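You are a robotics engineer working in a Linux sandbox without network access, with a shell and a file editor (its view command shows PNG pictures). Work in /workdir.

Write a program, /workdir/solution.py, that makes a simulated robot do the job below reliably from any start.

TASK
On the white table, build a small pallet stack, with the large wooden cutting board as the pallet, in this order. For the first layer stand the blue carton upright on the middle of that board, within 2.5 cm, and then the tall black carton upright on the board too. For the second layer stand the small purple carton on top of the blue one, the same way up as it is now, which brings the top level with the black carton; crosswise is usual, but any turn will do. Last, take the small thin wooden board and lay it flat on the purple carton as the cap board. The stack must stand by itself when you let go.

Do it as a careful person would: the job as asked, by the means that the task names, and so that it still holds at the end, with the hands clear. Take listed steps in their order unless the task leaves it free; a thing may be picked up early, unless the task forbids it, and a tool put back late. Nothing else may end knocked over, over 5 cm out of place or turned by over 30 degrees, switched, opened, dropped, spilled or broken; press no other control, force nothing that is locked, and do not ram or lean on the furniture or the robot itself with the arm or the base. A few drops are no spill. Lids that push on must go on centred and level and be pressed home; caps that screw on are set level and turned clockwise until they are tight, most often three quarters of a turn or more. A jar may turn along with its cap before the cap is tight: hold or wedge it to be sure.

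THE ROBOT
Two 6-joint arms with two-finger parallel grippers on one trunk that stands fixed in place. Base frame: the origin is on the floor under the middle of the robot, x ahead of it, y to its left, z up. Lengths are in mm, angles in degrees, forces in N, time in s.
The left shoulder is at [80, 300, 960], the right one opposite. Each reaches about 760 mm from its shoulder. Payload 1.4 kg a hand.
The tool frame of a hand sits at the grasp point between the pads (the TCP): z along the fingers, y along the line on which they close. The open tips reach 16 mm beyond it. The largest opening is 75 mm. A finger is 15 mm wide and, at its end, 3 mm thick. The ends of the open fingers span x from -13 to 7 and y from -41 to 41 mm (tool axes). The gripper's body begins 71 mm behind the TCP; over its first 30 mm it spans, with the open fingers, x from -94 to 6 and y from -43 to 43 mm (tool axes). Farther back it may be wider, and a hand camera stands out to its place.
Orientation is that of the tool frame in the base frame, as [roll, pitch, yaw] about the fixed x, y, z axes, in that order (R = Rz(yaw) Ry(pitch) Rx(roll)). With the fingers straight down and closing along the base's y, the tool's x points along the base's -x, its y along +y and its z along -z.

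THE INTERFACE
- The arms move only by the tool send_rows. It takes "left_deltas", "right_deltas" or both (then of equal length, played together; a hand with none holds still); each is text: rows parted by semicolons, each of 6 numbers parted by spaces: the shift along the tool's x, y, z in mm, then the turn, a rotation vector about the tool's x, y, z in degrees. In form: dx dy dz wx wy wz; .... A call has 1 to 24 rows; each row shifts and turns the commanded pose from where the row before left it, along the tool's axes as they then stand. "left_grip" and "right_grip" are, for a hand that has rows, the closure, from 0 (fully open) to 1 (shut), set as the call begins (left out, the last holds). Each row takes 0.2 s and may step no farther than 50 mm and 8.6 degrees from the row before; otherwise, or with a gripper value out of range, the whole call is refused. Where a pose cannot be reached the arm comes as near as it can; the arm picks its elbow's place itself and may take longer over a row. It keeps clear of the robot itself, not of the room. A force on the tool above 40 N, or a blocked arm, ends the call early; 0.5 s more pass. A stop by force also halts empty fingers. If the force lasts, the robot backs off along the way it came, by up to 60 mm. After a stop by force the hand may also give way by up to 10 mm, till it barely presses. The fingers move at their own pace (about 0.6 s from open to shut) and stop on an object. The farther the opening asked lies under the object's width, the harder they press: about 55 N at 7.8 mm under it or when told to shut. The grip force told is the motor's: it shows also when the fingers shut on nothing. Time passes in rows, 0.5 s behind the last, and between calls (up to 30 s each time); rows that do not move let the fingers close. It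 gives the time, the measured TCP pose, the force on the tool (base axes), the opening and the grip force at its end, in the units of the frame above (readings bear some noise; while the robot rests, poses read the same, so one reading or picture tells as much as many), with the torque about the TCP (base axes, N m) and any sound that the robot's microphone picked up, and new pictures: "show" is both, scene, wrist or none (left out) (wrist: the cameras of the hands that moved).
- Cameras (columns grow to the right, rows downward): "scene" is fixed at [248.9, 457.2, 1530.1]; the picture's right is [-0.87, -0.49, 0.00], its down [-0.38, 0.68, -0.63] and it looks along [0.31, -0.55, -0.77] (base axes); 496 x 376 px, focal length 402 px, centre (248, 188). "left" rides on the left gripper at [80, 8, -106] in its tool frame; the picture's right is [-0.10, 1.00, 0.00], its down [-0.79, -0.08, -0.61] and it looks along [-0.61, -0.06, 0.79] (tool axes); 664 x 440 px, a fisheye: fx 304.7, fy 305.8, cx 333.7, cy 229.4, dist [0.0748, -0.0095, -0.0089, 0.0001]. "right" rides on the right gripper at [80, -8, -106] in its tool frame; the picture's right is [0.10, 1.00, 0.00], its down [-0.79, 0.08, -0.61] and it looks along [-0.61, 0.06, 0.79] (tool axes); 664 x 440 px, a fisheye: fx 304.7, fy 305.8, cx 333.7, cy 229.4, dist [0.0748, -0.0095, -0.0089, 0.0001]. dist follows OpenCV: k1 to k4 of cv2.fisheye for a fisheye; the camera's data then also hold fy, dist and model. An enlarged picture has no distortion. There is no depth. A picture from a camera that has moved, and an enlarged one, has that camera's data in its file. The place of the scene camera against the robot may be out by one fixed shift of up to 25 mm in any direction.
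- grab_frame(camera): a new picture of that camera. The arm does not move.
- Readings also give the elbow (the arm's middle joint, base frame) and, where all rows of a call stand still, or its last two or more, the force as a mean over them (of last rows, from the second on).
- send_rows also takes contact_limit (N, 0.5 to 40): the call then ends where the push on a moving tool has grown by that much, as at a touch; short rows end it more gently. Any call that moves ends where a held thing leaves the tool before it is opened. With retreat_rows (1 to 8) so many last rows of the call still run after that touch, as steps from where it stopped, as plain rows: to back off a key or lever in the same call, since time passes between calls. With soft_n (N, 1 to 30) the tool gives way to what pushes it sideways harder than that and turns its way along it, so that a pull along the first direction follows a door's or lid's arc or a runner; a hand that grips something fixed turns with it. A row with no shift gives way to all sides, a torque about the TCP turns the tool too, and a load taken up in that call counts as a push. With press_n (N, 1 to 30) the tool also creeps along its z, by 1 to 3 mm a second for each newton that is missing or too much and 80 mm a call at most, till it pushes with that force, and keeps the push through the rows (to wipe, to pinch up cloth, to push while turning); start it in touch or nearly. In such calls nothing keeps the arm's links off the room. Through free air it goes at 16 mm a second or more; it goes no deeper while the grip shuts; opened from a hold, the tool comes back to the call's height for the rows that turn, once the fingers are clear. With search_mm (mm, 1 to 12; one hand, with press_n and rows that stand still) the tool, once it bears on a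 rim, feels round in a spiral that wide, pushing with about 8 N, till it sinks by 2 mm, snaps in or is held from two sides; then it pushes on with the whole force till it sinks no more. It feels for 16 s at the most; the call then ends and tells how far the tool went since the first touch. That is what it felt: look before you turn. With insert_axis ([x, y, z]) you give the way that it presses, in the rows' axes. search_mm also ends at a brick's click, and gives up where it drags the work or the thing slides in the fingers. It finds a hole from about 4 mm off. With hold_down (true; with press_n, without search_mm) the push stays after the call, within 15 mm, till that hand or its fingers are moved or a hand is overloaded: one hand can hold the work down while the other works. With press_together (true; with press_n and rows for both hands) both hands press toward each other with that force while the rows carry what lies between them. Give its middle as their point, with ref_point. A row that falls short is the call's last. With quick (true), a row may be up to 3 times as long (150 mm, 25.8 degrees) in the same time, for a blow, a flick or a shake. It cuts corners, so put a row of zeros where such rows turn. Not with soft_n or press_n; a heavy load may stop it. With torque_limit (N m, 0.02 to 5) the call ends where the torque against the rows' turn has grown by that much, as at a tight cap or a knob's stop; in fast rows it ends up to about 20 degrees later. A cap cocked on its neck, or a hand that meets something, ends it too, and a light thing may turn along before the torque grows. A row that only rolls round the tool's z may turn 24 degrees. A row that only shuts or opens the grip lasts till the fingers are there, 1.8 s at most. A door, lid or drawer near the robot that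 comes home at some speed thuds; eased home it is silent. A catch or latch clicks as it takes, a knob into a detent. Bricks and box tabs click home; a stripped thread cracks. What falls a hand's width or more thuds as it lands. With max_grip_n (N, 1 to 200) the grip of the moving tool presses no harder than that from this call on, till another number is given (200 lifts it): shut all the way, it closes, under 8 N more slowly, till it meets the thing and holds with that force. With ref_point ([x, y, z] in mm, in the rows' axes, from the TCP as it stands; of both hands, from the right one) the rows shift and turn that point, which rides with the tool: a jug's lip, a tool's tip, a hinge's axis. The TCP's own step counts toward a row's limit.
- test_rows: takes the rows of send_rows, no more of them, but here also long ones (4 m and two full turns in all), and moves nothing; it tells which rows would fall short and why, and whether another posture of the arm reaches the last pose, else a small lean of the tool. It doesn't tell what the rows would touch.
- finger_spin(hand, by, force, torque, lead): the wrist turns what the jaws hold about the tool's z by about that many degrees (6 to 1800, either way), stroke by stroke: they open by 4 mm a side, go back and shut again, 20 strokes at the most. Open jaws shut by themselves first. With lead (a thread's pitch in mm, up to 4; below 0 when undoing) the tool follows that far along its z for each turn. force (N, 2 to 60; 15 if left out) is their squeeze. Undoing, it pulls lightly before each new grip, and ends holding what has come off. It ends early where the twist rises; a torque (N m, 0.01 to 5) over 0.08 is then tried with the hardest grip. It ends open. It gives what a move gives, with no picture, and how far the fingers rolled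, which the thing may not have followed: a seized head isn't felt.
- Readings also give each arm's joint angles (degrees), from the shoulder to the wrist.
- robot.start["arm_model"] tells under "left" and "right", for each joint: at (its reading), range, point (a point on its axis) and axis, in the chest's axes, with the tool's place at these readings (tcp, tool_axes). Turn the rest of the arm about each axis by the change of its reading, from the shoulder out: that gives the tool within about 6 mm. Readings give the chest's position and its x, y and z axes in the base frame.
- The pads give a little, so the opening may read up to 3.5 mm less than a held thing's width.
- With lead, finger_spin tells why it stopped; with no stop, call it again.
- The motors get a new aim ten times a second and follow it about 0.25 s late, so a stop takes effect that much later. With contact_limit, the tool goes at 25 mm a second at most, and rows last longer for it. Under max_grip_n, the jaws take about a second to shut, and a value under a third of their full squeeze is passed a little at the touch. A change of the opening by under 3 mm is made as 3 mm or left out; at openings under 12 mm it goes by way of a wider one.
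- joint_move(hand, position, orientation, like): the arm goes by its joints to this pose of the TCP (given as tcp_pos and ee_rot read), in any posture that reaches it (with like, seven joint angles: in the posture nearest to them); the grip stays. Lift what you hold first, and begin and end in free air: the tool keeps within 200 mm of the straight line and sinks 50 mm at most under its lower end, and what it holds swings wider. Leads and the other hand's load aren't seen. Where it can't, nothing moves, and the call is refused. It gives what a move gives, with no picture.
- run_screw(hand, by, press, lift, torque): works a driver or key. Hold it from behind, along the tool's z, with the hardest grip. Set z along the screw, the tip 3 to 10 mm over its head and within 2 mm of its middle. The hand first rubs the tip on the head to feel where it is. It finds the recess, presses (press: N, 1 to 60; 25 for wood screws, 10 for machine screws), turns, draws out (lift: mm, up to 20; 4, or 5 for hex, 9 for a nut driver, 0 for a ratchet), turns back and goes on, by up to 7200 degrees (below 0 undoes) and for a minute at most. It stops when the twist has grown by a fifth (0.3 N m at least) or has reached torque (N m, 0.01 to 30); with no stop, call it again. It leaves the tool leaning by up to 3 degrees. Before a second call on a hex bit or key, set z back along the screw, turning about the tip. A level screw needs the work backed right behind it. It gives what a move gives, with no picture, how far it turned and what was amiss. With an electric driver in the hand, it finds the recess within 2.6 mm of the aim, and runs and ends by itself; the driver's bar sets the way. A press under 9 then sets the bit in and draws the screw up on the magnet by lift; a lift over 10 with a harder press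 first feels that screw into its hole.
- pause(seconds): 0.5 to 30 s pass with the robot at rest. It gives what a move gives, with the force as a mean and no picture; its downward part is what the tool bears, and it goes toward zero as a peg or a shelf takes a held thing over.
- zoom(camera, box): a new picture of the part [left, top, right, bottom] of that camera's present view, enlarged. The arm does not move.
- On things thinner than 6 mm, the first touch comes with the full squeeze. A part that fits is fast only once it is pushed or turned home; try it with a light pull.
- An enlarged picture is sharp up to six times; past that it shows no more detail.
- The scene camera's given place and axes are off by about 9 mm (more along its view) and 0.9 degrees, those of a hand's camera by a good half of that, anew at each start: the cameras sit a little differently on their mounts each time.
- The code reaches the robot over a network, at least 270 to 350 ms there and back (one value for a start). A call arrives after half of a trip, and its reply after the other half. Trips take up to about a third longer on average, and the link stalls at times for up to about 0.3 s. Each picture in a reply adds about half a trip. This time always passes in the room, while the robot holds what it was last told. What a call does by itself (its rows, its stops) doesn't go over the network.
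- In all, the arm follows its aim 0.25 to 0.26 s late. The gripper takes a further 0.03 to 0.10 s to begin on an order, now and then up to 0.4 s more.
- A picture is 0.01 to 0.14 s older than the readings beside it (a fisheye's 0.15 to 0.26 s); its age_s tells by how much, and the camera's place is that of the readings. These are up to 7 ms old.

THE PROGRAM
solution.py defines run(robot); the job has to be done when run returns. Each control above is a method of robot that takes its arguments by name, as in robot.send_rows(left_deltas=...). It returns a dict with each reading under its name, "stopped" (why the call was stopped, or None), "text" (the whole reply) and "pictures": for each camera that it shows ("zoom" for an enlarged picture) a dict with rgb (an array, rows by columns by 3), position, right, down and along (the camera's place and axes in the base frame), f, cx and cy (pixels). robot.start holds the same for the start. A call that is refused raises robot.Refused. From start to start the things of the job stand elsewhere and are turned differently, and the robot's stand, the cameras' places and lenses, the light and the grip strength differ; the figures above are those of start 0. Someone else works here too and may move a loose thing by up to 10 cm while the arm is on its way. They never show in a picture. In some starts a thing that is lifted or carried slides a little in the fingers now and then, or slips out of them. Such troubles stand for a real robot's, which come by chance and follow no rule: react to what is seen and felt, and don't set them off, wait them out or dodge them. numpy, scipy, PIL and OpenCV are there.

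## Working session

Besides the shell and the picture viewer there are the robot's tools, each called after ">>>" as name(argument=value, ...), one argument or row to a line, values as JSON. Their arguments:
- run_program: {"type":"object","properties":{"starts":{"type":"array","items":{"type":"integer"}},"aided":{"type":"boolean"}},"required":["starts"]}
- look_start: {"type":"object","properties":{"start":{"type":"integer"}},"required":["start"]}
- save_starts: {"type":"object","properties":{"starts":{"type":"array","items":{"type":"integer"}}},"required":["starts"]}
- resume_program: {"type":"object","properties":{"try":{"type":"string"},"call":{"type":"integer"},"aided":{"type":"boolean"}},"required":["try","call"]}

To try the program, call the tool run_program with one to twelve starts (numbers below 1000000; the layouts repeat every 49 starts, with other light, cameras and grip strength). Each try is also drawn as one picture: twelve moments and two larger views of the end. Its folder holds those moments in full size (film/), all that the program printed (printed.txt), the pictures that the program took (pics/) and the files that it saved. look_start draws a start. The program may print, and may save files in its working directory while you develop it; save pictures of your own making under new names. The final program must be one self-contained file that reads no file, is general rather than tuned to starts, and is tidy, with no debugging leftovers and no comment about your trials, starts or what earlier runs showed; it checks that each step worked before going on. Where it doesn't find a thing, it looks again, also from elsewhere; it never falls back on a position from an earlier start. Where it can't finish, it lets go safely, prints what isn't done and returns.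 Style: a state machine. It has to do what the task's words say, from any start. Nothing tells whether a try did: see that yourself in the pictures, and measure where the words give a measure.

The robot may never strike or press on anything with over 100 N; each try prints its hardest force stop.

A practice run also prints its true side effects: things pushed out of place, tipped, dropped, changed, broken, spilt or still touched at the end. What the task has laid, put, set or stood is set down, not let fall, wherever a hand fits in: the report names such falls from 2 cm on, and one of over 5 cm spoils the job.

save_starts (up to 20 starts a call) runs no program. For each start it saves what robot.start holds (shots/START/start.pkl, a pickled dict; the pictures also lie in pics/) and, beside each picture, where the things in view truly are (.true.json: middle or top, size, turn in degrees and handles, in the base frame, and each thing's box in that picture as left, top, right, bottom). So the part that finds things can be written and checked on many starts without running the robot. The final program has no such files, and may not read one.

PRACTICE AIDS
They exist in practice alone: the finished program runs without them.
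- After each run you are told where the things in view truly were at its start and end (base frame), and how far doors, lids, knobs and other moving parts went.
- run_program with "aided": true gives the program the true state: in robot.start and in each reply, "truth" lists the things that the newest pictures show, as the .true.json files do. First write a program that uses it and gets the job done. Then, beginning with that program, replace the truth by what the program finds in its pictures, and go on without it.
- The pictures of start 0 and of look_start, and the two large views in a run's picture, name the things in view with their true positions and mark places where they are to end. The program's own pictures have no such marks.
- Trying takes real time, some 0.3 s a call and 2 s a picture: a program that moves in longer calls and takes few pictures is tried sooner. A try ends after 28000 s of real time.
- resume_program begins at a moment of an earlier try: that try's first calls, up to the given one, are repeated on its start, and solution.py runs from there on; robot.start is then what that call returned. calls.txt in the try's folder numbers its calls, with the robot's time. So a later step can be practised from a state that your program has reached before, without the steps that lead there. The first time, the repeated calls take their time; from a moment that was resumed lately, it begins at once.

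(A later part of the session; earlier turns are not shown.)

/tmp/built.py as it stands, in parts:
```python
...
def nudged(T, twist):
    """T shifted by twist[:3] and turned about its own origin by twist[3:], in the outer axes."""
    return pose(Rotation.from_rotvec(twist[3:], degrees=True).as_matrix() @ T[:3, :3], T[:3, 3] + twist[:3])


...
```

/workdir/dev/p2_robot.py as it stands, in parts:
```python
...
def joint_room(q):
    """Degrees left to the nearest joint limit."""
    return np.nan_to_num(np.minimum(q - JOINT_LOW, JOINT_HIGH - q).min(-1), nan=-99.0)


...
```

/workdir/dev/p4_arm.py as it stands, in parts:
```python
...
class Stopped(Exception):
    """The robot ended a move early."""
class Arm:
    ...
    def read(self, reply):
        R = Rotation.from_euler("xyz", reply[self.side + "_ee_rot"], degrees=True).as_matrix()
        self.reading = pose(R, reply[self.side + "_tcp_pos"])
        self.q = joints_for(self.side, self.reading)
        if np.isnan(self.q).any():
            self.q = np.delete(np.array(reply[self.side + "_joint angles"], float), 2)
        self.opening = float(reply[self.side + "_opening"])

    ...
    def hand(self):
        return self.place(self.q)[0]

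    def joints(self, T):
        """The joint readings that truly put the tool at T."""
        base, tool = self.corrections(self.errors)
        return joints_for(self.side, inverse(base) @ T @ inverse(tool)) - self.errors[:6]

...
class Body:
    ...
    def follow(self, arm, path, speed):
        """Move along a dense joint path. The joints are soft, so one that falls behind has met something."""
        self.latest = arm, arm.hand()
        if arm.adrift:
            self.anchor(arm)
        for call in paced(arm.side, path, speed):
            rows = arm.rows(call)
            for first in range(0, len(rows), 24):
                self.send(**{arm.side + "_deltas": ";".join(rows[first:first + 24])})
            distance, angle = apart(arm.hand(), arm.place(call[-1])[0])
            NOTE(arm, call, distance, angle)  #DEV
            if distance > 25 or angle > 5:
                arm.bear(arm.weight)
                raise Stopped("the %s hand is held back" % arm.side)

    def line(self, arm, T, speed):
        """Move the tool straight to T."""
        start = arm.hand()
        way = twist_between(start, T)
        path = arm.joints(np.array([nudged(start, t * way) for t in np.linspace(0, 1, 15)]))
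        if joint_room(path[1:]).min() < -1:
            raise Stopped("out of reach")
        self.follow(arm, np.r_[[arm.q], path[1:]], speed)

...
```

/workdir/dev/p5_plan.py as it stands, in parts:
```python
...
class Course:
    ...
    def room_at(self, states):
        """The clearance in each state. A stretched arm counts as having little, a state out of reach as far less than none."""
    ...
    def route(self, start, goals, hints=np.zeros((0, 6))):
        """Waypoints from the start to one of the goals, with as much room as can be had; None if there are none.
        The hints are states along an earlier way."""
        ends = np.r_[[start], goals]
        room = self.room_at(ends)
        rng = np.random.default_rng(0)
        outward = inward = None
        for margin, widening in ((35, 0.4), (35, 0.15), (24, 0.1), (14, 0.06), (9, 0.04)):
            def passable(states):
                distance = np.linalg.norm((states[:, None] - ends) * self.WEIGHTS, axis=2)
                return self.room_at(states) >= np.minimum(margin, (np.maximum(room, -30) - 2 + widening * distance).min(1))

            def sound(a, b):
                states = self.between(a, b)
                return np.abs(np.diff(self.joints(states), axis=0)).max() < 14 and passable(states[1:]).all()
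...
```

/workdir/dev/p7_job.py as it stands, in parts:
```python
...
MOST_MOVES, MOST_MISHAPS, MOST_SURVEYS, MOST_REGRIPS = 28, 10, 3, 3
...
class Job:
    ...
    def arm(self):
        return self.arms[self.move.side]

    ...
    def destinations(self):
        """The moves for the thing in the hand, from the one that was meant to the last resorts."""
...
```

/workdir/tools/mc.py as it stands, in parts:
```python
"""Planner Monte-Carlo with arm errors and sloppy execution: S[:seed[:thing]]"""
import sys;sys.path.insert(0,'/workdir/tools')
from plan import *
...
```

```bash
cd /workdir; cat dev/p7_job.py; cat tools/build.py tools/stub.sh
```

```text
from p6_scene import *  #DEV


# ---------------------------------------------------------------- the job

FAST, CARRY_SPEED, SLOW = 36.0, 18.0, 10.0          # the most mm in a row of 0.2 s
LEG = 5                                             # states of a route, some 12 mm apart, between two looks
GRIP_FORCE = {"blue": 15.0, "black": 15.0, "purple": 15.0, "cap": 45.0}         # cartons dent from about 20 N
WEIGHT = {"blue": 5.8, "black": 4.7, "purple": 5.3, "cap": 3.0}
WIDTH = {"blue": 50.0, "black": 60.0, "purple": 40.0, "cap": 10.0}
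MOST_OFFSET = {"blue": 20.0, "black": np.inf, "purple": 13.0, "cap": 15.0}      # from the middle of the support
TITLE = {"blue": "blue carton", "black": "black carton", "purple": "purple carton", "cap": "cap board",
         "pallet": "large board", "tin": "tin", "table": "table"}
MOST_MOVES, MOST_MISHAPS, MOST_SURVEYS, MOST_REGRIPS = 28, 10, 3, 3
# Tool poses from which a hand surveys the table, as for the left one: x, y, z, heading, tilt.
VANTAGES = np.array([(420, 300, 1025, -62, 30), (390, 200, 1030, -10, 22), (350, 20, 1020, 15, 30), (520, 170, 1060, -25, 45)])
SECOND_THOUGHT = np.array([15, 45, 12, 9, -7])      # how the vantages differ in each further survey


class Changed(Exception):
    """Something stands elsewhere than was planned for."""


def displacement(name, before, after):
    """How far apart the corners of a thing are in two poses."""
    return np.linalg.norm(carry(after, SHAPES[name].corners) - carry(before, SHAPES[name].corners), axis=1).max()


def vantage_poses(side, vantages):
    return [pose(tool_axes(SIDES[side] * heading, tilt), (x, SIDES[side] * y, z)) for x, y, z, heading, tilt in vantages]


class Job:
    """The state machine. Each state is a method that gives the next one."""

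    def __init__(self, robot):
        self.robot, self.body = robot, Body(robot)
        self.arms = self.body.arms
        self.scene = Scene(self.body)
        self.planner = Planner(self.arms)
        self.move = self.origin = self.course = None
        self.way = np.zeros((0, 6))     # the states through which the load has still to go
        self.moves = self.mishaps = self.surveys = self.aims = 0
        self.served = []                # for each finished move aside, the thing for which it made way
        self.regripped = []             # the things that were put down for a better hold
        self.swinging = False           # whether the held thing is left to swing back as it is set down
        self.quitting = None            # why the job is being given up

    def run(self):
        state = self.survey
        while state:
            LOG(state.__name__, self)  #DEV
            try:
                state = state()
            except Changed:
                state = self.aim if self.scene.held else self.choose
            except (Stopped, self.robot.Refused) as stop:
                print("Interrupted:", stop)
                LOG("stopped " + str(stop), self)  #DEV
                self.mishaps += 1
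                if self.mishaps >= MOST_MISHAPS:
                    self.quitting = "the arm was stopped too often"
                state = self.recover if self.mishaps < MOST_MISHAPS + 5 else self.report

    # ---- helpers

    @property
    def arm(self):
        return self.arms[self.move.side]

    def watch(self):
        """Look, and go on only if the things outside the hand are where they were."""
        before = self.scene.places()
        self.scene.look()
        after = self.scene.places()
        if any(displacement(name, before[name], after[name]) > 12 for name in after if name not in ("tin", self.scene.held)):
            raise Changed()

    def travel(self, arm, T):
        """Take an empty hand to T, in short legs with a look between them where it is near things. False if there is no way."""
        course = Course(self.planner.room(arm.side, self.scene.places()))
        route = course.route(arm.q, [arm.joints(T)]) or []
        loose = [solid for name, solid in course.room.solids.items() if name not in ("table", "pallet")]
        blind = 0
        for a, b in zip(route, route[1:]):
            path = course.between(a, b)[1:]
            near = np.r_[gap(loose, *body_balls(arm, path, arm.opening)) < 90, True]
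            while len(path):
                if near[:min(LEG, len(path))].any() and blind >= LEG - 1:
                    self.watch()
                    blind = 0
                count = min(max(LEG, near.argmax()), len(path))
                self.body.follow(arm, np.r_[[arm.q], path[:count]], FAST)
                path, near, blind = path[count:], near[count:], blind + count
        return bool(route)

    def go_home(self, arm):
        return apart(arm.hand(), watch_pose(arm.side))[0] < 40 or self.travel(arm, watch_pose(arm.side))

    def fault(self, name):
        """What keeps a thing from counting as stacked, or None."""
        places, support = self.scene.places(), SUPPORT[name]
        if name not in places or name in self.scene.lost:
            return "was not found"
        T = places[name]
        if name == self.scene.held or lean_of(T) > 5 or bearer_of(name, T, places) != support:
            return "is not upright on the " + TITLE[support]
        offset = np.linalg.norm(T[:2, 3] - places[support][:2, 3])
        if offset > MOST_OFFSET[name] or (support == "pallet" and not within(support, places[support], name, T, 0)):
            return "is too far off the middle of the " + TITLE[support]
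        return None

    def berth(self, T):
        return self.planner.berth(self.move, T, self.scene.places())

    def at_rest(self, T):
        """The tool pose at which the thing in its grasp rests at T."""
        places, name = self.scene.places(), self.move.name
        bearer = bearer_of(name, T, places)
        return resting(name, self.berth(T)[1], self.move.grasp, bearer, places[bearer])

    def lifted(self, T):
        """The thing's pose when it is held just over T."""
        return shifted(self.at_rest(T), HOVER * UP) @ inverse(self.move.grasp)

    def find_way(self, start):
        """Plan how the thing goes from this pose to just over the move's target. False if there is no way."""
        self.course = LoadedCourse(self.planner.room(self.move.side, self.scene.places()), self.move.name, self.move.grasp)
        route = self.course.route_between(start, self.lifted(self.move.target), self.way)
        if route:
            self.way = np.concatenate([self.course.between(a, b)[1:] for a, b in zip(route, route[1:])])
        return bool(route)

    def gripping(self):
        return abs(self.arm.opening - WIDTH[self.move.name] + 1) < 5

    def bear_load(self):
        self.arm.bear(WEIGHT[self.move.name], inverse(self.scene.grasp())[:3, 3])

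    def open_hand(self):
        """Stop bearing the thing, so that it sinks till it rests; then open the fingers."""
        for _ in range(4):
            start = self.arm.hand()
            self.arm.bear(0)
            self.body.line(self.arm, start, SLOW)
            if self.arm.hand()[2, 3] > start[2, 3] - 4.5:
                break
        LOG("unloaded", self)  #DEV
        self.body.grip(self.arm, OPENING[self.move.name])
        self.scene.release()
        LOG("released", self)  #DEV

    def hold(self):
        """The grasp to reckon with: as it is seen, or as it will be once the thing has swung back between the fingers."""
        T, hand = self.scene.places()[self.move.name], self.arm.hand()
        return inverse(levelled(T, hand[:3, 3]) if self.swinging else T) @ hand

    def check_load(self):
        """Look at the load and all else. True if it lies in the hand as the move expects."""
        if not self.gripping():
            raise Stopped("the %s has left the hand" % TITLE[self.move.name])
        self.watch()
        return displacement(self.move.name, inverse(self.move.grasp), inverse(self.hold())) < 8

    def slipping(self):
        """Whether the thing has slid so far that it is better put down and taken anew than carried on."""
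        name = self.move.name
        to_go = apart(self.scene.places()[name], self.move.target)[0]
        return purchase(name, self.scene.grasp()) < 15 and to_go > 90 and self.regripped.count(name) < MOST_REGRIPS

    def destinations(self):
        """The moves for the thing in the hand, from the one that was meant to the last resorts."""
        side, name, serves, places = self.move.side, self.move.name, self.move.serves, self.scene.places()
        self.swinging = False
        if self.aims < 12 and self.slipping():
            self.regripped.append(name)
            self.aims = 12
        if not self.quitting and self.aims < 12:
            if not serves:
                yield from self.planner.direct(name, places, (side, self.hold()))
            yield from self.planner.asides(name, serves or name, places, (side, self.hold()))
        for self.swinging in (False, True):
            yield from self.planner.refuges(name, places, (side, self.hold()), self.origin)

    def feasible(self):
        """Whether there is a way for the hand to the move's thing, and for the thing to its target."""
        places = self.scene.places()
        if self.move.hover and not self.find_way(self.lifted(places[self.move.name])):
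            return False
        outer = self.arm.joints(self.berth(places[self.move.name])[2])
        return Course(self.planner.room(self.move.side, places)).route(self.arm.q, [outer]) is not None

    # ---- states: looking round

    def survey(self):
        """Find all things, from the fixed camera and from several vantages of both hands."""
        self.scene.forget()
        for arm in self.arms.values():
            if arm.hand()[2, 3] < 990:
                self.body.line(arm, pose(tool_axes(0, 15), np.r_[arm.hand()[:2, 3], 1005]), 22)
            self.go_home(arm)
        overview = self.scene.overview()
        shots = self.scene.shoot(*self.arms.values())
        for arm in self.arms.values():
            for T in vantage_poses(arm.side, VANTAGES + self.surveys * SECOND_THOUGHT):
                if self.travel(arm, T):
                    shots += self.scene.shoot(arm)
            self.go_home(arm)
        self.surveys += 1
        if self.scene.survey(overview, shots):
            return self.choose
        if self.surveys < MOST_SURVEYS:
            return self.survey
        self.quitting = "the things could not all be made out"
        return self.report

    def search(self):
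        """Look all over the table for what has gone from its place, from one vantage after another."""
        for arm in self.arms.values():
            self.go_home(arm)
        self.scene.look(thorough=True)
        for arm in self.arms.values():
            for T in vantage_poses(arm.side, VANTAGES):
                if self.scene.lost and self.travel(arm, T):
                    self.scene.look(thorough=True)
            self.go_home(arm)
        if self.scene.lost:
            self.quitting = "a thing is no longer to be found"
        return self.choose

    def choose(self):
        """Decide on the next move."""
        places = self.scene.places()
        name = next((n for n in STEPS if self.fault(n)), None)
        self.moves += 1
        if self.moves > MOST_MOVES:
            self.quitting = self.quitting or "too many moves were needed"
        if self.quitting or name is None:
            return self.withdraw
        if self.scene.lost:
            return self.search
        top = topmost(name, places)
        options = self.planner.options(name, places, self.served.count(name) > 1) if top == name else self.planner.refuges(top, places)
        for self.move in options:
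            if self.feasible():
                return self.fetch
        self.quitting = "no safe way was found to move the " + TITLE[top]
        return self.withdraw

    # ---- states: taking a thing

    def fetch(self):
        """Bring the open hand up to the thing."""
        name = self.move.name
        if not (self.go_home(self.arms[other(self.arm.side)]) and self.travel(self.arm, self.berth(self.scene.places()[name])[2])):
            raise Stopped("there is no way to the " + TITLE[name])
        self.body.grip(self.arm, OPENING[name])
        self.watch()
        self.scene.insist_on(name)
        return self.choose if self.scene.lost or np.isinf(self.berth(self.scene.places()[name])[0]) else self.enter

    def enter(self):
        """Slide the fingers round it."""
        _, inner, outer = self.berth(self.scene.places()[self.move.name])
        way = twist_between(outer, inner)
        for share in (0.15, 0.5, 1):
            self.body.line(self.arm, nudged(outer, share * way), SLOW)
            self.body.settle(self.arm, nudged(outer, share * way), 2.5)
        try:
            self.watch()
        except Changed:
            self.body.line(self.arm, outer, SLOW)
            return self.choose
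        return self.grip

    def grip(self):
        name = self.move.name
        self.origin, self.aims, self.swinging = self.scene.places()[name], 0, False
        self.body.settle(self.arm, self.at_rest(self.origin), 2.0)
        if self.body.grip(self.arm, 0, GRIP_FORCE[name]) < 0.8 * GRIP_FORCE[name]:
            self.body.grip(self.arm, 0, 1.17 * GRIP_FORCE[name])
        LOG("gripped", self)  #DEV
        if not self.gripping():
            raise Stopped("the fingers have missed the " + TITLE[name])
        self.scene.take(name, self.arm, self.move.grasp if name == "cap" else inverse(self.origin) @ self.arm.hand())
        return self.lift if self.move.hover else self.drag

    def drag(self):
        self.body.line(self.arm, shifted(self.move.target @ self.move.grasp, 1.5 * UP), SLOW)
        return self.let_go

    def lift(self):
        start = self.arm.hand()
        self.bear_load()
        for height in (HOVER / 2, HOVER + 4):
            self.body.line(self.arm, shifted(start, height * UP), SLOW / 2)
        self.check_load()
        name = self.move.name
        if self.scene.places()[name][2, 3] < self.origin[2, 3] + 8 and self.regripped.count(name) < MOST_REGRIPS:
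            self.regripped.append(name)
            self.move.target = self.origin
            return self.set_down
        return self.aim

    # ---- states: placing it

    def aim(self):
        """Choose the place and the way there, for the thing as it now lies in the hand."""
        self.aims += 1
        for self.move in self.destinations() if self.aims < 20 else ():
            if self.find_way(self.arm.hand() @ inverse(self.move.grasp)):
                return self.carry
        return self.lower

    def carry(self):
        leg, self.way = self.way[:LEG], self.way[LEG:]
        self.body.follow(self.arm, np.r_[[self.arm.q], self.course.joints(leg)], CARRY_SPEED)
        if not self.check_load():
            return self.aim
        return self.carry if len(self.way) else self.set_down

    def set_down(self):
        """Lower the thing in steps, each aimed anew, till it is seen to rest on its place."""
        name = self.move.name
        bearer = bearer_of(name, self.move.target, self.course.room.places)
        on_bearer = inverse(self.course.room.places[bearer]) @ self.move.target
        for height in (8, -1, -1.5, -2):
            self.move.grasp, self.move.target = self.hold(), self.scene.places()[bearer] @ on_bearer
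            T = shifted(self.at_rest(self.move.target), height * UP)
            self.body.line(self.arm, T, SLOW / 2)
            self.body.settle(self.arm, T, 2.5, 2 if height > 0 else 1)
            self.check_load()
            miss = self.scene.places()[name][:3, 3] - (T @ inverse(self.move.grasp))[:3, 3] + height * UP
            if height < 0 and np.linalg.norm(miss[:2]) < 6 + self.aims / 2 and miss[2] < 3.5 + self.aims / 4:
                return self.let_go
        return self.aim

    def lower(self):
        """The last resort: straight down onto whatever is below."""
        name, places, drops = self.move.name, self.scene.places(), np.arange(0, 260, 2)
        skins = carry(shifted(places[name], -drops[:, None] * UP), SKINS[name])
        drop = drops[(gap(self.planner.room(self.move.side, places).without(name), skins) < 1).argmax()]
        self.body.line(self.arm, shifted(self.arm.hand(), -drop * UP), SLOW / 2)
        self.open_hand()
        self.scene.look()
        return self.choose

    def let_go(self):
        _, inner, outer = self.berth(self.move.target)
        self.served.append(self.move.serves)
        self.open_hand()
        self.body.settle(self.arm, inner, 4.0, 1)
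        self.body.line(self.arm, outer, SLOW)
        self.scene.look()
        return self.choose

    # ---- states: mishaps and the end

    def recover(self):
        """After a stop: back off from what was met, or open a hand that has lost its thing, and look."""
        if self.scene.held and self.gripping():
            self.bear_load()
            self.body.back_off()
        elif self.move and self.arm.opening < OPENING[self.move.name] - 8:
            self.open_hand()
        else:
            self.body.back_off()
        if not self.scene.things:
            return self.survey
        self.scene.look()
        return self.aim if self.scene.held else self.choose

    def withdraw(self):
        """Take both hands clear, and see once more how the stack stands."""
        for arm in self.arms.values():
            self.go_home(arm)
        self.scene.look()
        return self.choose if not self.quitting and any(self.fault(name) for name in STEPS) else self.report

    def report(self):
        faults = ["The %s %s." % (TITLE[name], self.fault(name)) for name in STEPS if self.fault(name)]
        print("Not done: %s." % self.quitting if faults else "The stack is built.", *faults)
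        return None


LOG = lambda *a: None  #DEV


def run(robot):
    Job(robot).run()
"""Concatenate the parts into one file: build.py [out]"""
import sys,re,glob
head='''"""Builds a small pallet stack on the large cutting board: the blue and the black carton, then the purple one on the
blue, and the thin board on top as the cap.

The things are found by fitting their outlines to the pictures of the three cameras, which also shows how far each
hand truly is from where it is read. A planner chooses arm, grasp, place and way, and a state machine (Job, at the
end) carries the moves out and looks after each one whether it has worked.
"""
import cv2
import numpy as np
from scipy.linalg import block_diag
from scipy.sparse.csgraph import dijkstra
from scipy.spatial import ConvexHull
from scipy.spatial.transform import Rotation
'''
parts=[]
for f in sorted(glob.glob('/workdir/dev/p[0-9]_*.py')):
    L=[l for l in open(f).read().split('\n') if '#DEV' not in l and not re.match(r'(import|from) \w',l)]
    parts.append('\n'.join(L).strip('\n'))
s=head+'\n\n'+'\n\n\n'.join(parts)+'\n'
s=re.sub(r'\n{4,}','\n\n\n',s)
out=sys.argv[1] if len(sys.argv)>1 else '/workdir/solution.py'
open(out,'w').write(s);compile(s,out,'exec');print(out,s.count('\n'),'lines')
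printf "import sys;sys.path.insert(0,'/workdir/dev')\nfrom harness import run\n" > /workdir/solution.py
```

```bash
cd /workdir; for s in 37 5; do echo == $s; ls runs/018_start$s; grep -E '!!|STOP|stopped|^(fetch|aim|search|set_down|lower|withdraw|recover|report|released)' runs/018_start$s/trace.txt | cut -c1-220 | head -90; done
```

```text
== 37
calls.txt
film
film.png
log.pkl
pics
printed.txt
solution.py
trace.txt
fetch t=68 cpu=40 blue left cost 10.2 serves None tilt 60 at [-10.   0.  23.] target [557.4 -98.5 839. ]
STOPPED stopped in row 6 (left hand): the arm was blocked; the commanded pose is now the measured one
stopped stopped in row 6 (left hand): the arm was blocked; the commanded pose is now the measured one t=156 cpu=44 
recover t=156 cpu=44 
aim t=160 cpu=46 
set_down t=195 cpu=58 blue left cost 0.9 serves None tilt 60 at [-10.8  -0.2  21.9] target [558.2 -98.7 839.1]
released t=214 cpu=61 open 72.1 force [-0.9  1.6  1.6] grip 0.0
fetch t=219 cpu=68 black right cost 12.5 serves None tilt 80 at [ 0.   0.  48.5] target [482.3 -15.5 876.4]
aim t=321 cpu=77 
aim t=352 cpu=91 
set_down t=364 cpu=98 black right cost 8.4 serves None tilt 79 at [-0.5 -0.4 47.5] target [482.4 -14.9 876.2]
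released t=384 cpu=102 open 74.9 force [ 1.3  1.1 -0.8] grip 0.1
fetch t=389 cpu=108 purple right cost 6.5 serves None tilt 30 at [0. 0. 6.] target [ 558.  -101.3  938.7]
aim t=466 cpu=116 
set_down t=503 cpu=128 purple right cost 5.5 serves None tilt 29 at [ 1.3 -0.5  7.3] target [558.  -98.9 939.5]
released t=520 cpu=131 open 57.7 force [-5.9 -2.  -2.1] grip 0.1
fetch t=524 cpu=140 cap right cost 4.7 serves None tilt 0 at [-73. -44.   0.] target [556.4 -98.7 979.1]
  !! [328] cap moved [ 670. -370.  885.] -> [ 671. -370.  889.] yaw 0->0 tilt 5
aim t=642 cpu=161 
set_down t=683 cpu=176 cap right cost 2.4 serves None tilt 0 at [-75.  -43.1  -0. ] target [556.5 -98.7 979.3]
released t=701 cpu=180 open 52.1 force [-1.2 -0.3  1.5] grip 0.0
withdraw t=706 cpu=180 
report t=733 cpu=183 
== 5
calls.txt
film
film.png
log.pkl
pics
printed.txt
solution.py
trace.txt
fetch t=68 cpu=41 blue left cost 14.3 serves blue tilt 70 at [-10.   0.  23.] target [667.6 -63.8 839. ]
aim t=145 cpu=45 
set_down t=187 cpu=62 blue left cost 8.0 serves blue tilt 70 at [-10.1   0.1  25.5] target [577.5  16.3 825. ]
released t=204 cpu=65 open 72.1 force [ 1.8 -3.4 -1.8] grip 0.2
fetch t=210 cpu=67 blue right cost 2.9 serves None tilt 70 at [ 0.  0. 23.] target [ 729.9 -128.6  839.1]
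aim t=327 cpu=82 
set_down t=354 cpu=90 blue right cost 0.9 serves None tilt 69 at [ 0.7 -0.4 19.7] target [ 729.5 -128.5  839. ]
released t=372 cpu=93 open 72.1 force [0.5 0.5 1.3] grip 0.0
fetch t=379 cpu=103 black right cost 65.9 serves None tilt 60 at [ 0.   0.  48.5] target [648.8 -49.9 876.5]
aim t=458 cpu=114 
set_down t=490 cpu=127 black right cost 64.3 serves None tilt 60 at [ 0.7  0.4 46.4] target [649.  -49.4 876.5]
aim t=518 cpu=134 
set_down t=526 cpu=139 black right cost 64.5 serves None tilt 63 at [ 0.9  0.2 41.5] target [648.3 -49.6 876.4]
aim t=552 cpu=146 
set_down t=561 cpu=152 black right cost 64.5 serves None tilt 66 at [ 0.9  0.2 41.5] target [648.5 -49.6 876.4]
aim t=588 cpu=158 
set_down t=598 cpu=165 black right cost 64.4 serves None tilt 68 at [ 1.1  0.2 40.8] target [648.4 -49.6 876.5]
aim t=623 cpu=171 
set_down t=634 cpu=179 black right cost 64.7 serves None tilt 71 at [ 1.2  0.2 40. ] target [648.4 -49.5 876.5]
aim t=661 cpu=186 
set_down t=672 cpu=193 black right cost 64.5 serves None tilt 74 at [ 1.6  0.2 39.4] target [648.4 -49.6 876.6]
released t=696 cpu=198 open 74.8 force [ 0.7 -0.9  2.5] grip 0.0
fetch t=703 cpu=203 purple right cost 8.8 serves purple tilt 20 at [0. 0. 6.] target [ 487.6 -397.   795. ]
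aim t=775 cpu=215 
set_down t=804 cpu=225 purple right cost 8.0 serves purple tilt 19 at [1.9 0.  6.1] target [ 487.6 -397.   795. ]
released t=821 cpu=228 open 57.8 force [-0.8 -0.8  1. ] grip 0.2
fetch t=826 cpu=232 purple right cost 6.9 serves None tilt 60 at [0. 0. 6.] target [ 730.3 -130.8  939.2]
aim t=894 cpu=241 
set_down t=948 cpu=256 purple right cost 5.2 serves None tilt 60 at [ 1.9 -0.   5.6] target [ 730.4 -130.6  939.1]
released t=967 cpu=258 open 57.8 force [-0.3 -1.3  1.8] grip 0.1
fetch t=975 cpu=265 cap right cost 3.3 serves None tilt 0 at [-73. -44.   0.] target [ 731.9 -130.   979.3]
  !! [563] cap moved [ 670. -370.  885.] -> [ 671. -370.  888.] yaw 0->0 tilt 5
aim t=1066 cpu=280 
set_down t=1101 cpu=291 cap right cost 1.1 serves None tilt -0 at [-73.6 -48.7   0.3] target [ 731.2 -130.2  979.6]
released t=1122 cpu=295 open 52.2 force [-0.7 -0.6 -2. ] grip 0.0
withdraw t=1127 cpu=296 
report t=1160 cpu=300 
```

```bash
cd /workdir; awk '/set_down t=490/,/released t=696/' runs/018_start5/trace.txt | cut -c1-260 | head -90
```

```text
set_down t=490 cpu=127 black right cost 64.3 serves None tilt 60 at [ 0.7  0.4 46.4] target [649.  -49.4 876.5]
  [253] BLA 1/1+69/69+27/36(1,2,5,-0) grasp [ 0.7  0.2 42.5] lean 0.5/0 z 884 
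  [257] *BLA 0/0+70/70+24/33(1,3,5,-0) grasp [ 0.7  0.2 41.4] lean 0.5/0 z 882 
  [261] *BLA 0/0+68/68+26/36(1,3,5,-0) grasp [ 0.7  0.2 41.2] lean 0.4/0 z 882 
   dev [262] 10 mm 2.1 deg
   dev [263] 10 mm 2.3 deg
  [265] *BLA 0/0+68/68+25/35(1,2,6,-0) grasp [ 0.9  0.2 41.5] lean 0.4/0 z 882 
aim t=518 cpu=134 
   dev [266] 11 mm 1.6 deg
  [268] BLA 2/3+68/68+24/34(2,2,5,-1) grasp [ 0.9  0.2 41.7] lean 1.7/2 z 883 
set_down t=526 cpu=139 black right cost 64.5 serves None tilt 63 at [ 0.9  0.2 41.5] target [648.3 -49.6 876.4]
  [271] BLA 0/1+69/69+29/36(1,2,5,-1) grasp [ 0.8  0.2 41.5] lean 0.3/1 z 885 
  [275] BLA 0/0+69/69+26/36(1,2,5,-0) grasp [ 0.9  0.2 41.5] lean 0.7/0 z 882 
  [279] BLA 0/0+67/67+25/35(1,2,4,-0) grasp [ 0.9  0.2 41.8] lean 0.3/0 z 881 
  [283] BLA 0/0+67/67+25/35(2,2,5,-0) grasp [ 0.9  0.2 41.5] lean 0.3/0 z 881 
aim t=552 cpu=146 
   dev [284] 13 mm 1.8 deg
  [286] BLA 3/5+68/68+24/34(1,2,5,-0) grasp [ 1.   0.3 41.5] lean 1.8/2 z 883 
set_down t=561 cpu=152 black right cost 64.5 serves None tilt 66 at [ 0.9  0.2 41.5] target [648.5 -49.6 876.4]
  [290] BLA 0/0+68/68+24/33(2,1,5,-0) grasp [ 1.   0.2 41.2] lean 0.0/0 z 886 
  [294] BLA 0/0+67/67+24/33(1,1,4,-0) grasp [ 0.9  0.1 41.8] lean 0.7/0 z 881 
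  [298] BLA 0/0+67/67+24/34(1,2,5,-1) grasp [ 1.   0.2 41.2] lean 0.4/0 z 882 
  [302] BLA 0/0+68/68+26/36(1,2,6,-1) grasp [ 1.1  0.2 40.8] lean 0.3/0 z 882 
aim t=588 cpu=158 
   dev [303] 12 mm 1.3 deg
  [305] BLA 2/4+68/68+26/34(1,1,2,-0) grasp [ 1.1  0.3 43.6] lean 1.5/2 z 880 
set_down t=598 cpu=165 black right cost 64.4 serves None tilt 68 at [ 1.1  0.2 40.8] target [648.4 -49.6 876.5]
  [308] BLA 1/2+68/68+24/33(2,2,4,-0) grasp [ 1.1  0.2 42.2] lean 0.5/1 z 885 
  [312] BLA 0/0+68/68+27/36(0,1,4,-1) grasp [ 1.1  0.2 41.5] lean 0.8/1 z 881 
  [316] BLA 0/0+67/67+27/36(0,2,5,-1) grasp [ 1.2  0.2 40.6] lean 0.7/0 z 882 
  [320] BLA 0/0+67/67+26/36(1,2,5,-0) grasp [ 1.2  0.2 40. ] lean 0.7/0 z 882 
aim t=623 cpu=171 
  [323] *BLA 0/0+67/67+26/33(1,3,6,-0) grasp [ 1.2  0.2 39.5] lean 1.2/1 z 888 
set_down t=634 cpu=179 black right cost 64.7 serves None tilt 71 at [ 1.2  0.2 40. ] target [648.4 -49.5 876.5]
  [327] *BLA 0/0+67/67+23/34(1,3,6,-0) grasp [ 1.3  0.2 39.7] lean 0.4/0 z 885 
  [331] BLA 0/0+67/67+24/33(1,2,5,-0) grasp [ 1.3  0.1 40. ] lean 0.4/0 z 882 
  [335] *BLA 0/0+66/67+25/35(1,2,6,-0) grasp [ 1.5  0.2 39.9] lean 0.3/0 z 882 
  [339] BLA 0/0+67/67+26/36(0,2,5,-0) grasp [ 1.6  0.2 39.4] lean 0.3/0 z 882 
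aim t=661 cpu=186 
   dev [340] 11 mm 1.1 deg
  [342] BLA 0/2+67/67+24/33(1,2,5,-0) grasp [ 1.5  0.1 40. ] lean 1.2/1 z 883 
set_down t=672 cpu=193 black right cost 64.5 serves None tilt 74 at [ 1.6  0.2 39.4] target [648.4 -49.6 876.6]
  [345] *BLA 0/0+67/67+24/33(1,2,6,-0) grasp [ 1.5  0.2 39.1] lean 0.5/0 z 886 
  [349] BLA 0/0+67/67+24/33(1,2,5,-0) grasp [ 1.6  0.2 39.5] lean 0.6/0 z 882 
  [353] BLA 0/0+66/67+24/35(1,2,4,-0) grasp [ 1.7  0.1 39.7] lean 0.2/0 z 881 
let_go t=690 cpu=198 open 58.8 force [-1.9 -1.   1.6] grip 14.6
unloaded t=694 cpu=198 open 58.8 force [1.3 1.1 3.3] grip 14.4
released t=696 cpu=198 open 74.8 force [ 0.7 -0.9  2.5] grip 0.0
```

```bash
cd /workdir; cat dev/harness.py; cat tools/calls.py
```

```text
"""Dev wrapper: records replies, logs estimates against truth."""
import pickle,time,copy,sys,os
import p6_scene,p7_job
from p7_job import *
from data import truth_of,tilts_of
import p4_arm,traceback
np.set_printoptions(precision=1,suppress=True,linewidth=200)
class Rec:
    def __init__(s,robot):
        s.robot=robot;s.start=robot.start;s.Refused=robot.Refused;s.log=[('start',{},s.pack(robot.start))];s.last=robot.start;s.truth={}
    def pack(s,r):
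        r=dict(r);r['pictures']={k:{**p,'rgb':cv2.imencode('.png',p['rgb'])[1]} for k,p in r.get('pictures',{}).items()};return r
    def __getattr__(s,n):
        f=getattr(s.robot,n)
        def g(**k):
            r=f(**k);s.log.append((n,k,s.pack(r)))
            if 'time' in r: s.last=r
            if r.get('truth'):
                new=truth_of(r['truth']);tl=tilts_of(r['truth'])
                for m,T in new.items():
                    if m in s.truth and (JOB is None or JOB.scene.held!=m) and (np.linalg.norm(T[:3,3]-s.truth[m][:3,3])>3 or abs((yaw_of(T)-yaw_of(s.truth[m])+180)%360-180)>3):
                        out('  !! [%d] %s moved'%(len(s.log)-1,m),s.truth[m][:3,3],'->',T[:3,3],'yaw %.0f->%.0f tilt %s'%(yaw_of(s.truth[m]),yaw_of(T),tl[m]))
                s.truth={**s.truth,**new};s.fresh=new;s.tilt=tl
            if r.get('stopped'): out('STOPPED',r['stopped'])
            for l in r['text'].split('\n'):
                if l.startswith(('sound','heard')) or 'thud' in l: out('SOUND',l)
            return r
        return g
F=None;R=None;JOB=None;T0=time.process_time()
def out(*a): print(*a,file=F,flush=True)
def ratio(v,n,th):
    e,f=agreement(v,n,th);return '%d/%d'%(f,e)
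GAUGE=np.eye(4)
def gauge(P,tr,names):
    A=np.array([P[n][:2,3] for n in names]);B=np.array([tr[n][:2,3] for n in names]);w=np.ones(len(A))
    for _ in range(8):
        a,b=w@A/w.sum(),w@B/w.sum();u,v=A-a,B-b
        G=pose(turn(2,np.degrees(np.arctan2(w@(u[:,0]*v[:,1]-u[:,1]*v[:,0]),w@(u*v).sum(1)))));G[:2,3]=b-G[:2,:2]@a
        w=1/(1+((A@G[:2,:2].T+G[:2,3]-B)**2).sum(1)/9)
    return G
def debug(kind,sc,shots,views):
    P=sc.places();tr=getattr(R,'fresh',{});s=[]
    if kind=='survey':
        tr=R.truth
        out(' views',[ '%.2f'%np.divide(*np.sum([agreement([v],n,sc.things) for n in sc.things if n!='table'],0)[::-1]) for v in views])
    common=[n for n in R.truth if n in P and n!=sc.held and n in tr]
    global GAUGE
    if kind=='survey' and len(common)>2: GAUGE=gauge(P,tr,common)
    P={n:GAUGE@T for n,T in P.items()}
    for n in sc.things:
        if n=='table': continue
        e_,f_=agreement(views,n,sc.things)
        t='%s %s'%(n[:3].upper() if n==sc.held else n[:3],'+'.join(ratio([v],n,sc.things) for v in views) if kind=='look' else ratio(views,n,sc.things));bad=f_<0.55*e_ and e_>15
        if n in tr:
            e=P[n][:3,3]-tr[n][:3,3];y=(yaw_of(P[n])-yaw_of(tr[n])+90)%180-90 if n!='tin' else 0;t+='(%.0f,%.0f,%.0f,%.0f)'%(*e,y)
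            bad|=np.linalg.norm(e)>6 or abs(y)>3
        if bad or n==sc.held or kind=='survey': s.append(('*' if bad else '')+t)
    x=''
    if sc.held:
        f=sc.things[sc.held];x='grasp %s lean %.1f/%s z %.0f'%(sc.grasp()[:3,3],lean_of(P[sc.held]),getattr(R,'tilt',{}).get(sc.held,''),P[sc.held][2,3])
    out('  [%d]'%(len(R.log)-1),' '.join(s),x,sc.lost or '')
def log(state,job):
    global JOB;JOB=job
    m=job.move;x=''
    if state=='carry': return
    if m and state in('fetch','set_down'): x='%s %s cost %.1f serves %s%s tilt %.0f at %s target %s'%(m.name,m.side,m.cost,m.serves,'' if m.hover else ' DRAG',np.degrees(np.arcsin(-m.grasp[2,0])),m.grasp[:3,3],m.target[:3,3])
    if m and state in('gripped','released','let_go','unloaded'): a=job.arms[m.side];x='open %.1f force %s grip %s'%(a.opening,np.array(R.last[m.side+'_force']),R.last[m.side+'_grasp_force'])
    out('%s t=%.0f cpu=%.0f'%(state,R.last['time'],time.process_time()-T0),x)
def note(arm,call,d,a):
    if d>9 or a>2.5: out('   dev [%d] %.0f mm %.1f deg'%(len(R.log)-1,d,a))
p4_arm.NOTE=note;p6_scene.DEBUG=debug;p7_job.LOG=log
def run(robot):
    global F,R
    F=open('trace.txt','w');R=Rec(robot)
    try: p7_job.run(R)
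    except Exception: out(traceback.format_exc());raise
    finally: pickle.dump(R.log,open('log.pkl','wb'))
import sys;sys.path.insert(0,'/workdir/dev')
from replay import *
from data import truth_of
d=rundir(sys.argv[1]);L=pickle.load(open(d+'/log.pkl','rb'))
np.set_printoptions(precision=1,suppress=True,linewidth=220)
for i in range(int(sys.argv[2]),min(len(L),int(sys.argv[3])+1)):
    n,k,r=L[i]
    if 'time' not in r: print(i,n);continue
    s=sys.argv[4]
    x=''
    if r.get('truth') and len(sys.argv)>5:
        t=truth_of(r['truth'])
        x=' '.join('%s %s lean %.1f yaw %.0f'%(m,t[m][:3,3],lean_of(t[m]),yaw_of(t[m])) for m in sys.argv[5:] if m in t)
    print(i,'t%.0f'%r['time'],'rows',k.get(s+'_deltas','').count(';')+1,'g',k.get(s+'_grip',''),np.array(r[s+'_tcp_pos']),'F',np.array(r[s+'_force']),'o',r[s+'_opening'],r[s+'_grasp_force'],r['stopped'] or '',x)
```

```bash
cd /workdir; ls runs | sed 's/.*start//' | sort -n | uniq -c | awk '{printf "%s(%s) ",$2,$1}'; echo; ls shots | sort -n | tr '\n' ' '; echo
```

```text
0(5) 1(4) 2(3) 3(1) 4(2) 5(2) 6(1) 7(2) 8(2) 9(1) 10(1) 11(1) 12(1) 13(2) 14(1) 15(1) 16(3) 17(2) 18(5) 19(3) 20(2) 21(2) 22(1) 23(1) 24(2) 25(1) 26(1) 27(1) 28(3) 29(1) 30(1) 31(1) 32(1) 33(1) 34(1) 35(1) 36(1) 37(5) 39(1) 
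0 1 2 3 4 5 6 7 8 9 10 11 12 13 14 15 16 17 18 19 20 21 22 23 24 25 26 27 28 29 30 31 32 33 34 35 36 37 38 39 
```

```bash
cd /workdir; cat tools/sub.py; python3 - <<'E'
import sys;sys.path.insert(0,'/workdir/tools')
import re
def rep(f,a,b):
    s=open(f).read();assert s.count(a)==1,(f,a,s.count(a));open(f,'w').write(s.replace(a,b))
p4='dev/p4_arm.py';p5='dev/p5_plan.py';p7='dev/p7_job.py'
rep(p4,'''        self.latest = arm, arm.hand()
        if arm.adrift:''','''        if joint_room(path[1:]).min() < -REACH_SLACK:
            raise Stopped("out of reach")
        self.latest = arm, arm.hand()
        if arm.adrift:''')
rep(p4,'''        path = arm.joints(np.array([nudged(start, t * way) for t in np.linspace(0, 1, 15)]))
        if joint_room(path[1:]).min() < -1:
            raise Stopped("out of reach")
        self.follow(arm, np.r_[[arm.q], path[1:]], speed)''','''        path = arm.joints(np.array([nudged(start, t * way) for t in np.linspace(0, 1, 15)]))
        self.follow(arm, np.r_[[arm.q], path[1:]], speed)''')
rep(p4,'-REACH_SLACK','-2')
rep(p5,'''        ends = np.r_[[start], goals]
        room = self.room_at(ends)''','''        ends = np.r_[[start], goals]
        if np.isnan(ends).any():
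            return None
        room = self.room_at(ends)''')
rep(p7,'''        for height in (8, -1, -1.5, -2):''','''        for height, slack in ((8, -np.inf), (-1, 3.5), (-1.5, 5), (-2, 7)):''')
rep(p7,'''            if height < 0 and np.linalg.norm(miss[:2]) < 6 + self.aims / 2 and miss[2] < 3.5 + self.aims / 4:''','''            if np.linalg.norm(miss[:2]) < 6 + self.aims / 2 and miss[2] < slack + self.aims / 4:''')
rep(p7,'''        for self.move in self.destinations() if self.aims < 20 else ():''','''        for self.move in self.destinations() if self.aims < 20 and self.mishaps < MOST_MISHAPS + 3 else ():''')
rep(p7,'self.mishaps < MOST_MISHAPS + 5','self.mishaps < MOST_MISHAPS + 6')
rep(p7,'# cartons dent from about 20 N','# the cartons are held gently')
E
diff -r dev dev_bak_018 -x __pycache__; python3 tools/build.py; grep -n '#' solution.py | cut -c1-200
```

```text
def sub(p,a,b,n=1):
    p='/workdir/dev/'+p;s=open(p).read();assert a in s,(p,a);open(p,'w').write(s.replace(a,b) if n==0 else s.replace(a,b,n))
def cut(p,a,b,new):
    p='/workdir/dev/'+p;s=open(p).read();i=s.index(a);j=s.index(b,i) if b else len(s);open(p,'w').write(s[:i]+new+s[j:])
diff -r -x __pycache__ dev/p4_arm.py dev_bak_018/p4_arm.py
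171,172d170
<         if joint_room(path[1:]).min() < -2:
<             raise Stopped("out of reach")
190a189,190
>         if joint_room(path[1:]).min() < -1:
>             raise Stopped("out of reach")
diff -r -x __pycache__ dev/p5_plan.py dev_bak_018/p5_plan.py
121,122d120
<         if np.isnan(ends).any():
<             return None
diff -r -x __pycache__ dev/p7_job.py dev_bak_018/p7_job.py
8c8
< GRIP_FORCE = {"blue": 15.0, "black": 15.0, "purple": 15.0, "cap": 45.0}         # the cartons are held gently
---
> GRIP_FORCE = {"blue": 15.0, "black": 15.0, "purple": 15.0, "cap": 45.0}         # cartons dent from about 20 N
63c63
<                 state = self.recover if self.mishaps < MOST_MISHAPS + 6 else self.report
---
>                 state = self.recover if self.mishaps < MOST_MISHAPS + 5 else self.report
310c310
<         for self.move in self.destinations() if self.aims < 20 and self.mishaps < MOST_MISHAPS + 3 else ():
---
>         for self.move in self.destinations() if self.aims < 20 else ():
327c327
<         for height, slack in ((8, -np.inf), (-1, 3.5), (-1.5, 5), (-2, 7)):
---
>         for height in (8, -1, -1.5, -2):
334c334
<             if np.linalg.norm(miss[:2]) < 6 + self.aims / 2 and miss[2] < slack + self.aims / 4:
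---
>             if height < 0 and np.linalg.norm(miss[:2]) < 6 + self.aims / 2 and miss[2] < 3.5 + self.aims / 4:
/workdir/solution.py 2058 lines
16:# ---------------------------------------------------------------- poses (4 x 4, mm and degrees)
92:# ---------------------------------------------------------------- the shapes of things
194:# ---------------------------------------------------------------- the arms
198:WRIST = np.array([-44.0, 0.0, -166.3])          # where the last two axes cross, in the tool frame
312:# What the cameras go by: the tin's red label, and else the whole shapes.
316:# ---------------------------------------------------------------- cameras and colours
479:# ---------------------------------------------------------------- fitting shapes to pictures
502:    sharp = np.maximum(slope[:, 3:-3] - 0.5 * (slope[:, 1:-5] + slope[:, 5:-1]), 0)         # the rims of shadows are soft
506:    if name == "black":                                                                      # near wood it takes on its hue
562:# ---------------------------------------------------------------- coarse search
652:# ---------------------------------------------------------------- moving an arm
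664:    # The errors: joint offsets, a twist of the arm's base, one of its tool, and one there that changes with posture.
666:    DRAG = np.array([0.22, 0.82, 0.34, 0.3, 0.33, 0.28])     # how far friction holds each joint behind its command
667:    GIVE = np.array([0.0, 0.42, 0.44, 2.9, 2.9, 2.5])        # and how far each gives, in degrees for a N m
674:        self.adrift = False             # whether a stop has left the robot's aim unknown
791:        self.latest = None              # the arm that moved last, and where its hand came from
866:# ---------------------------------------------------------------- keeping clear
873:HOVER = 20.0                    # how high a thing is held over what it leaves or is to stand on
876:BLADE = np.array([p for p in finger_points(0, 1) if p[1] == 0])         # a finger's inner face, midway between the two
885:BESIDE_TABLE = [fixed_box((270, 900), (-1500, 1500), (-700, 1500)),         # the wall behind it
886:                fixed_box((-250, 250), (-350, 350), (-700, -20)),           # its own body
887:                fixed_box((-400, 270), (-500, 1200), (-700, -50)),          # all that lies well under its top
888:                fixed_box((-270, 270), (-1200, -490), (-700, 145)),         # the rack to its right
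889:                fixed_box((-270, 270), (-1200, -600), (-700, 700))]         # what stands on that rack
938:# ---------------------------------------------------------------- routes
943:    WEIGHTS = np.array([9.0, 9.0, 7.0, 4.0, 3.5, 2.5])         # mm of travel for a unit of state
1071:# ---------------------------------------------------------------- grasps
1116:END_GRASPS = {"purple": roomy("purple", *carton_grasps("purple", (10, 18, 29), (-42, 42)))}      # these can drag, not lift
1159:# ---------------------------------------------------------------- places
1246:        self.serves = serves            # for a move aside, the thing for which it makes way
1247:        self.hover = hover              # 0 where the thing is dragged
1394:# ---------------------------------------------------------------- where the things are
1396:AT_REST = [1.5, 1.5, 0.2, 0.03, 0.03, 1.0]          # spreads of a frame's twist: shift, then turn
1680:# ---------------------------------------------------------------- the job
1682:FAST, CARRY_SPEED, SLOW = 36.0, 18.0, 10.0          # the most mm in a row of 0.2 s
1683:LEG = 5                                             # states of a route, some 12 mm apart, between two looks
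1684:GRIP_FORCE = {"blue": 15.0, "black": 15.0, "purple": 15.0, "cap": 45.0}         # the cartons are held gently
1687:MOST_OFFSET = {"blue": 20.0, "black": np.inf, "purple": 13.0, "cap": 15.0}      # from the middle of the support
1691:# Tool poses from which a hand surveys the table, as for the left one: x, y, z, heading, tilt.
1693:SECOND_THOUGHT = np.array([15, 45, 12, 9, -7])      # how the vantages differ in each further survey
1718:        self.way = np.zeros((0, 6))     # the states through which the load has still to go
1720:        self.served = []                # for each finished move aside, the thing for which it made way
1721:        self.regripped = []             # the things that were put down for a better hold
1722:        self.swinging = False           # whether the held thing is left to swing back as it is set down
1723:        self.quitting = None            # why the job is being given up
1739:    # ---- helpers
1865:    # ---- states: looking round
1922:    # ---- states: taking a thing
1976:    # ---- states: placing it
2028:    # ---- states: mishaps and the end
```

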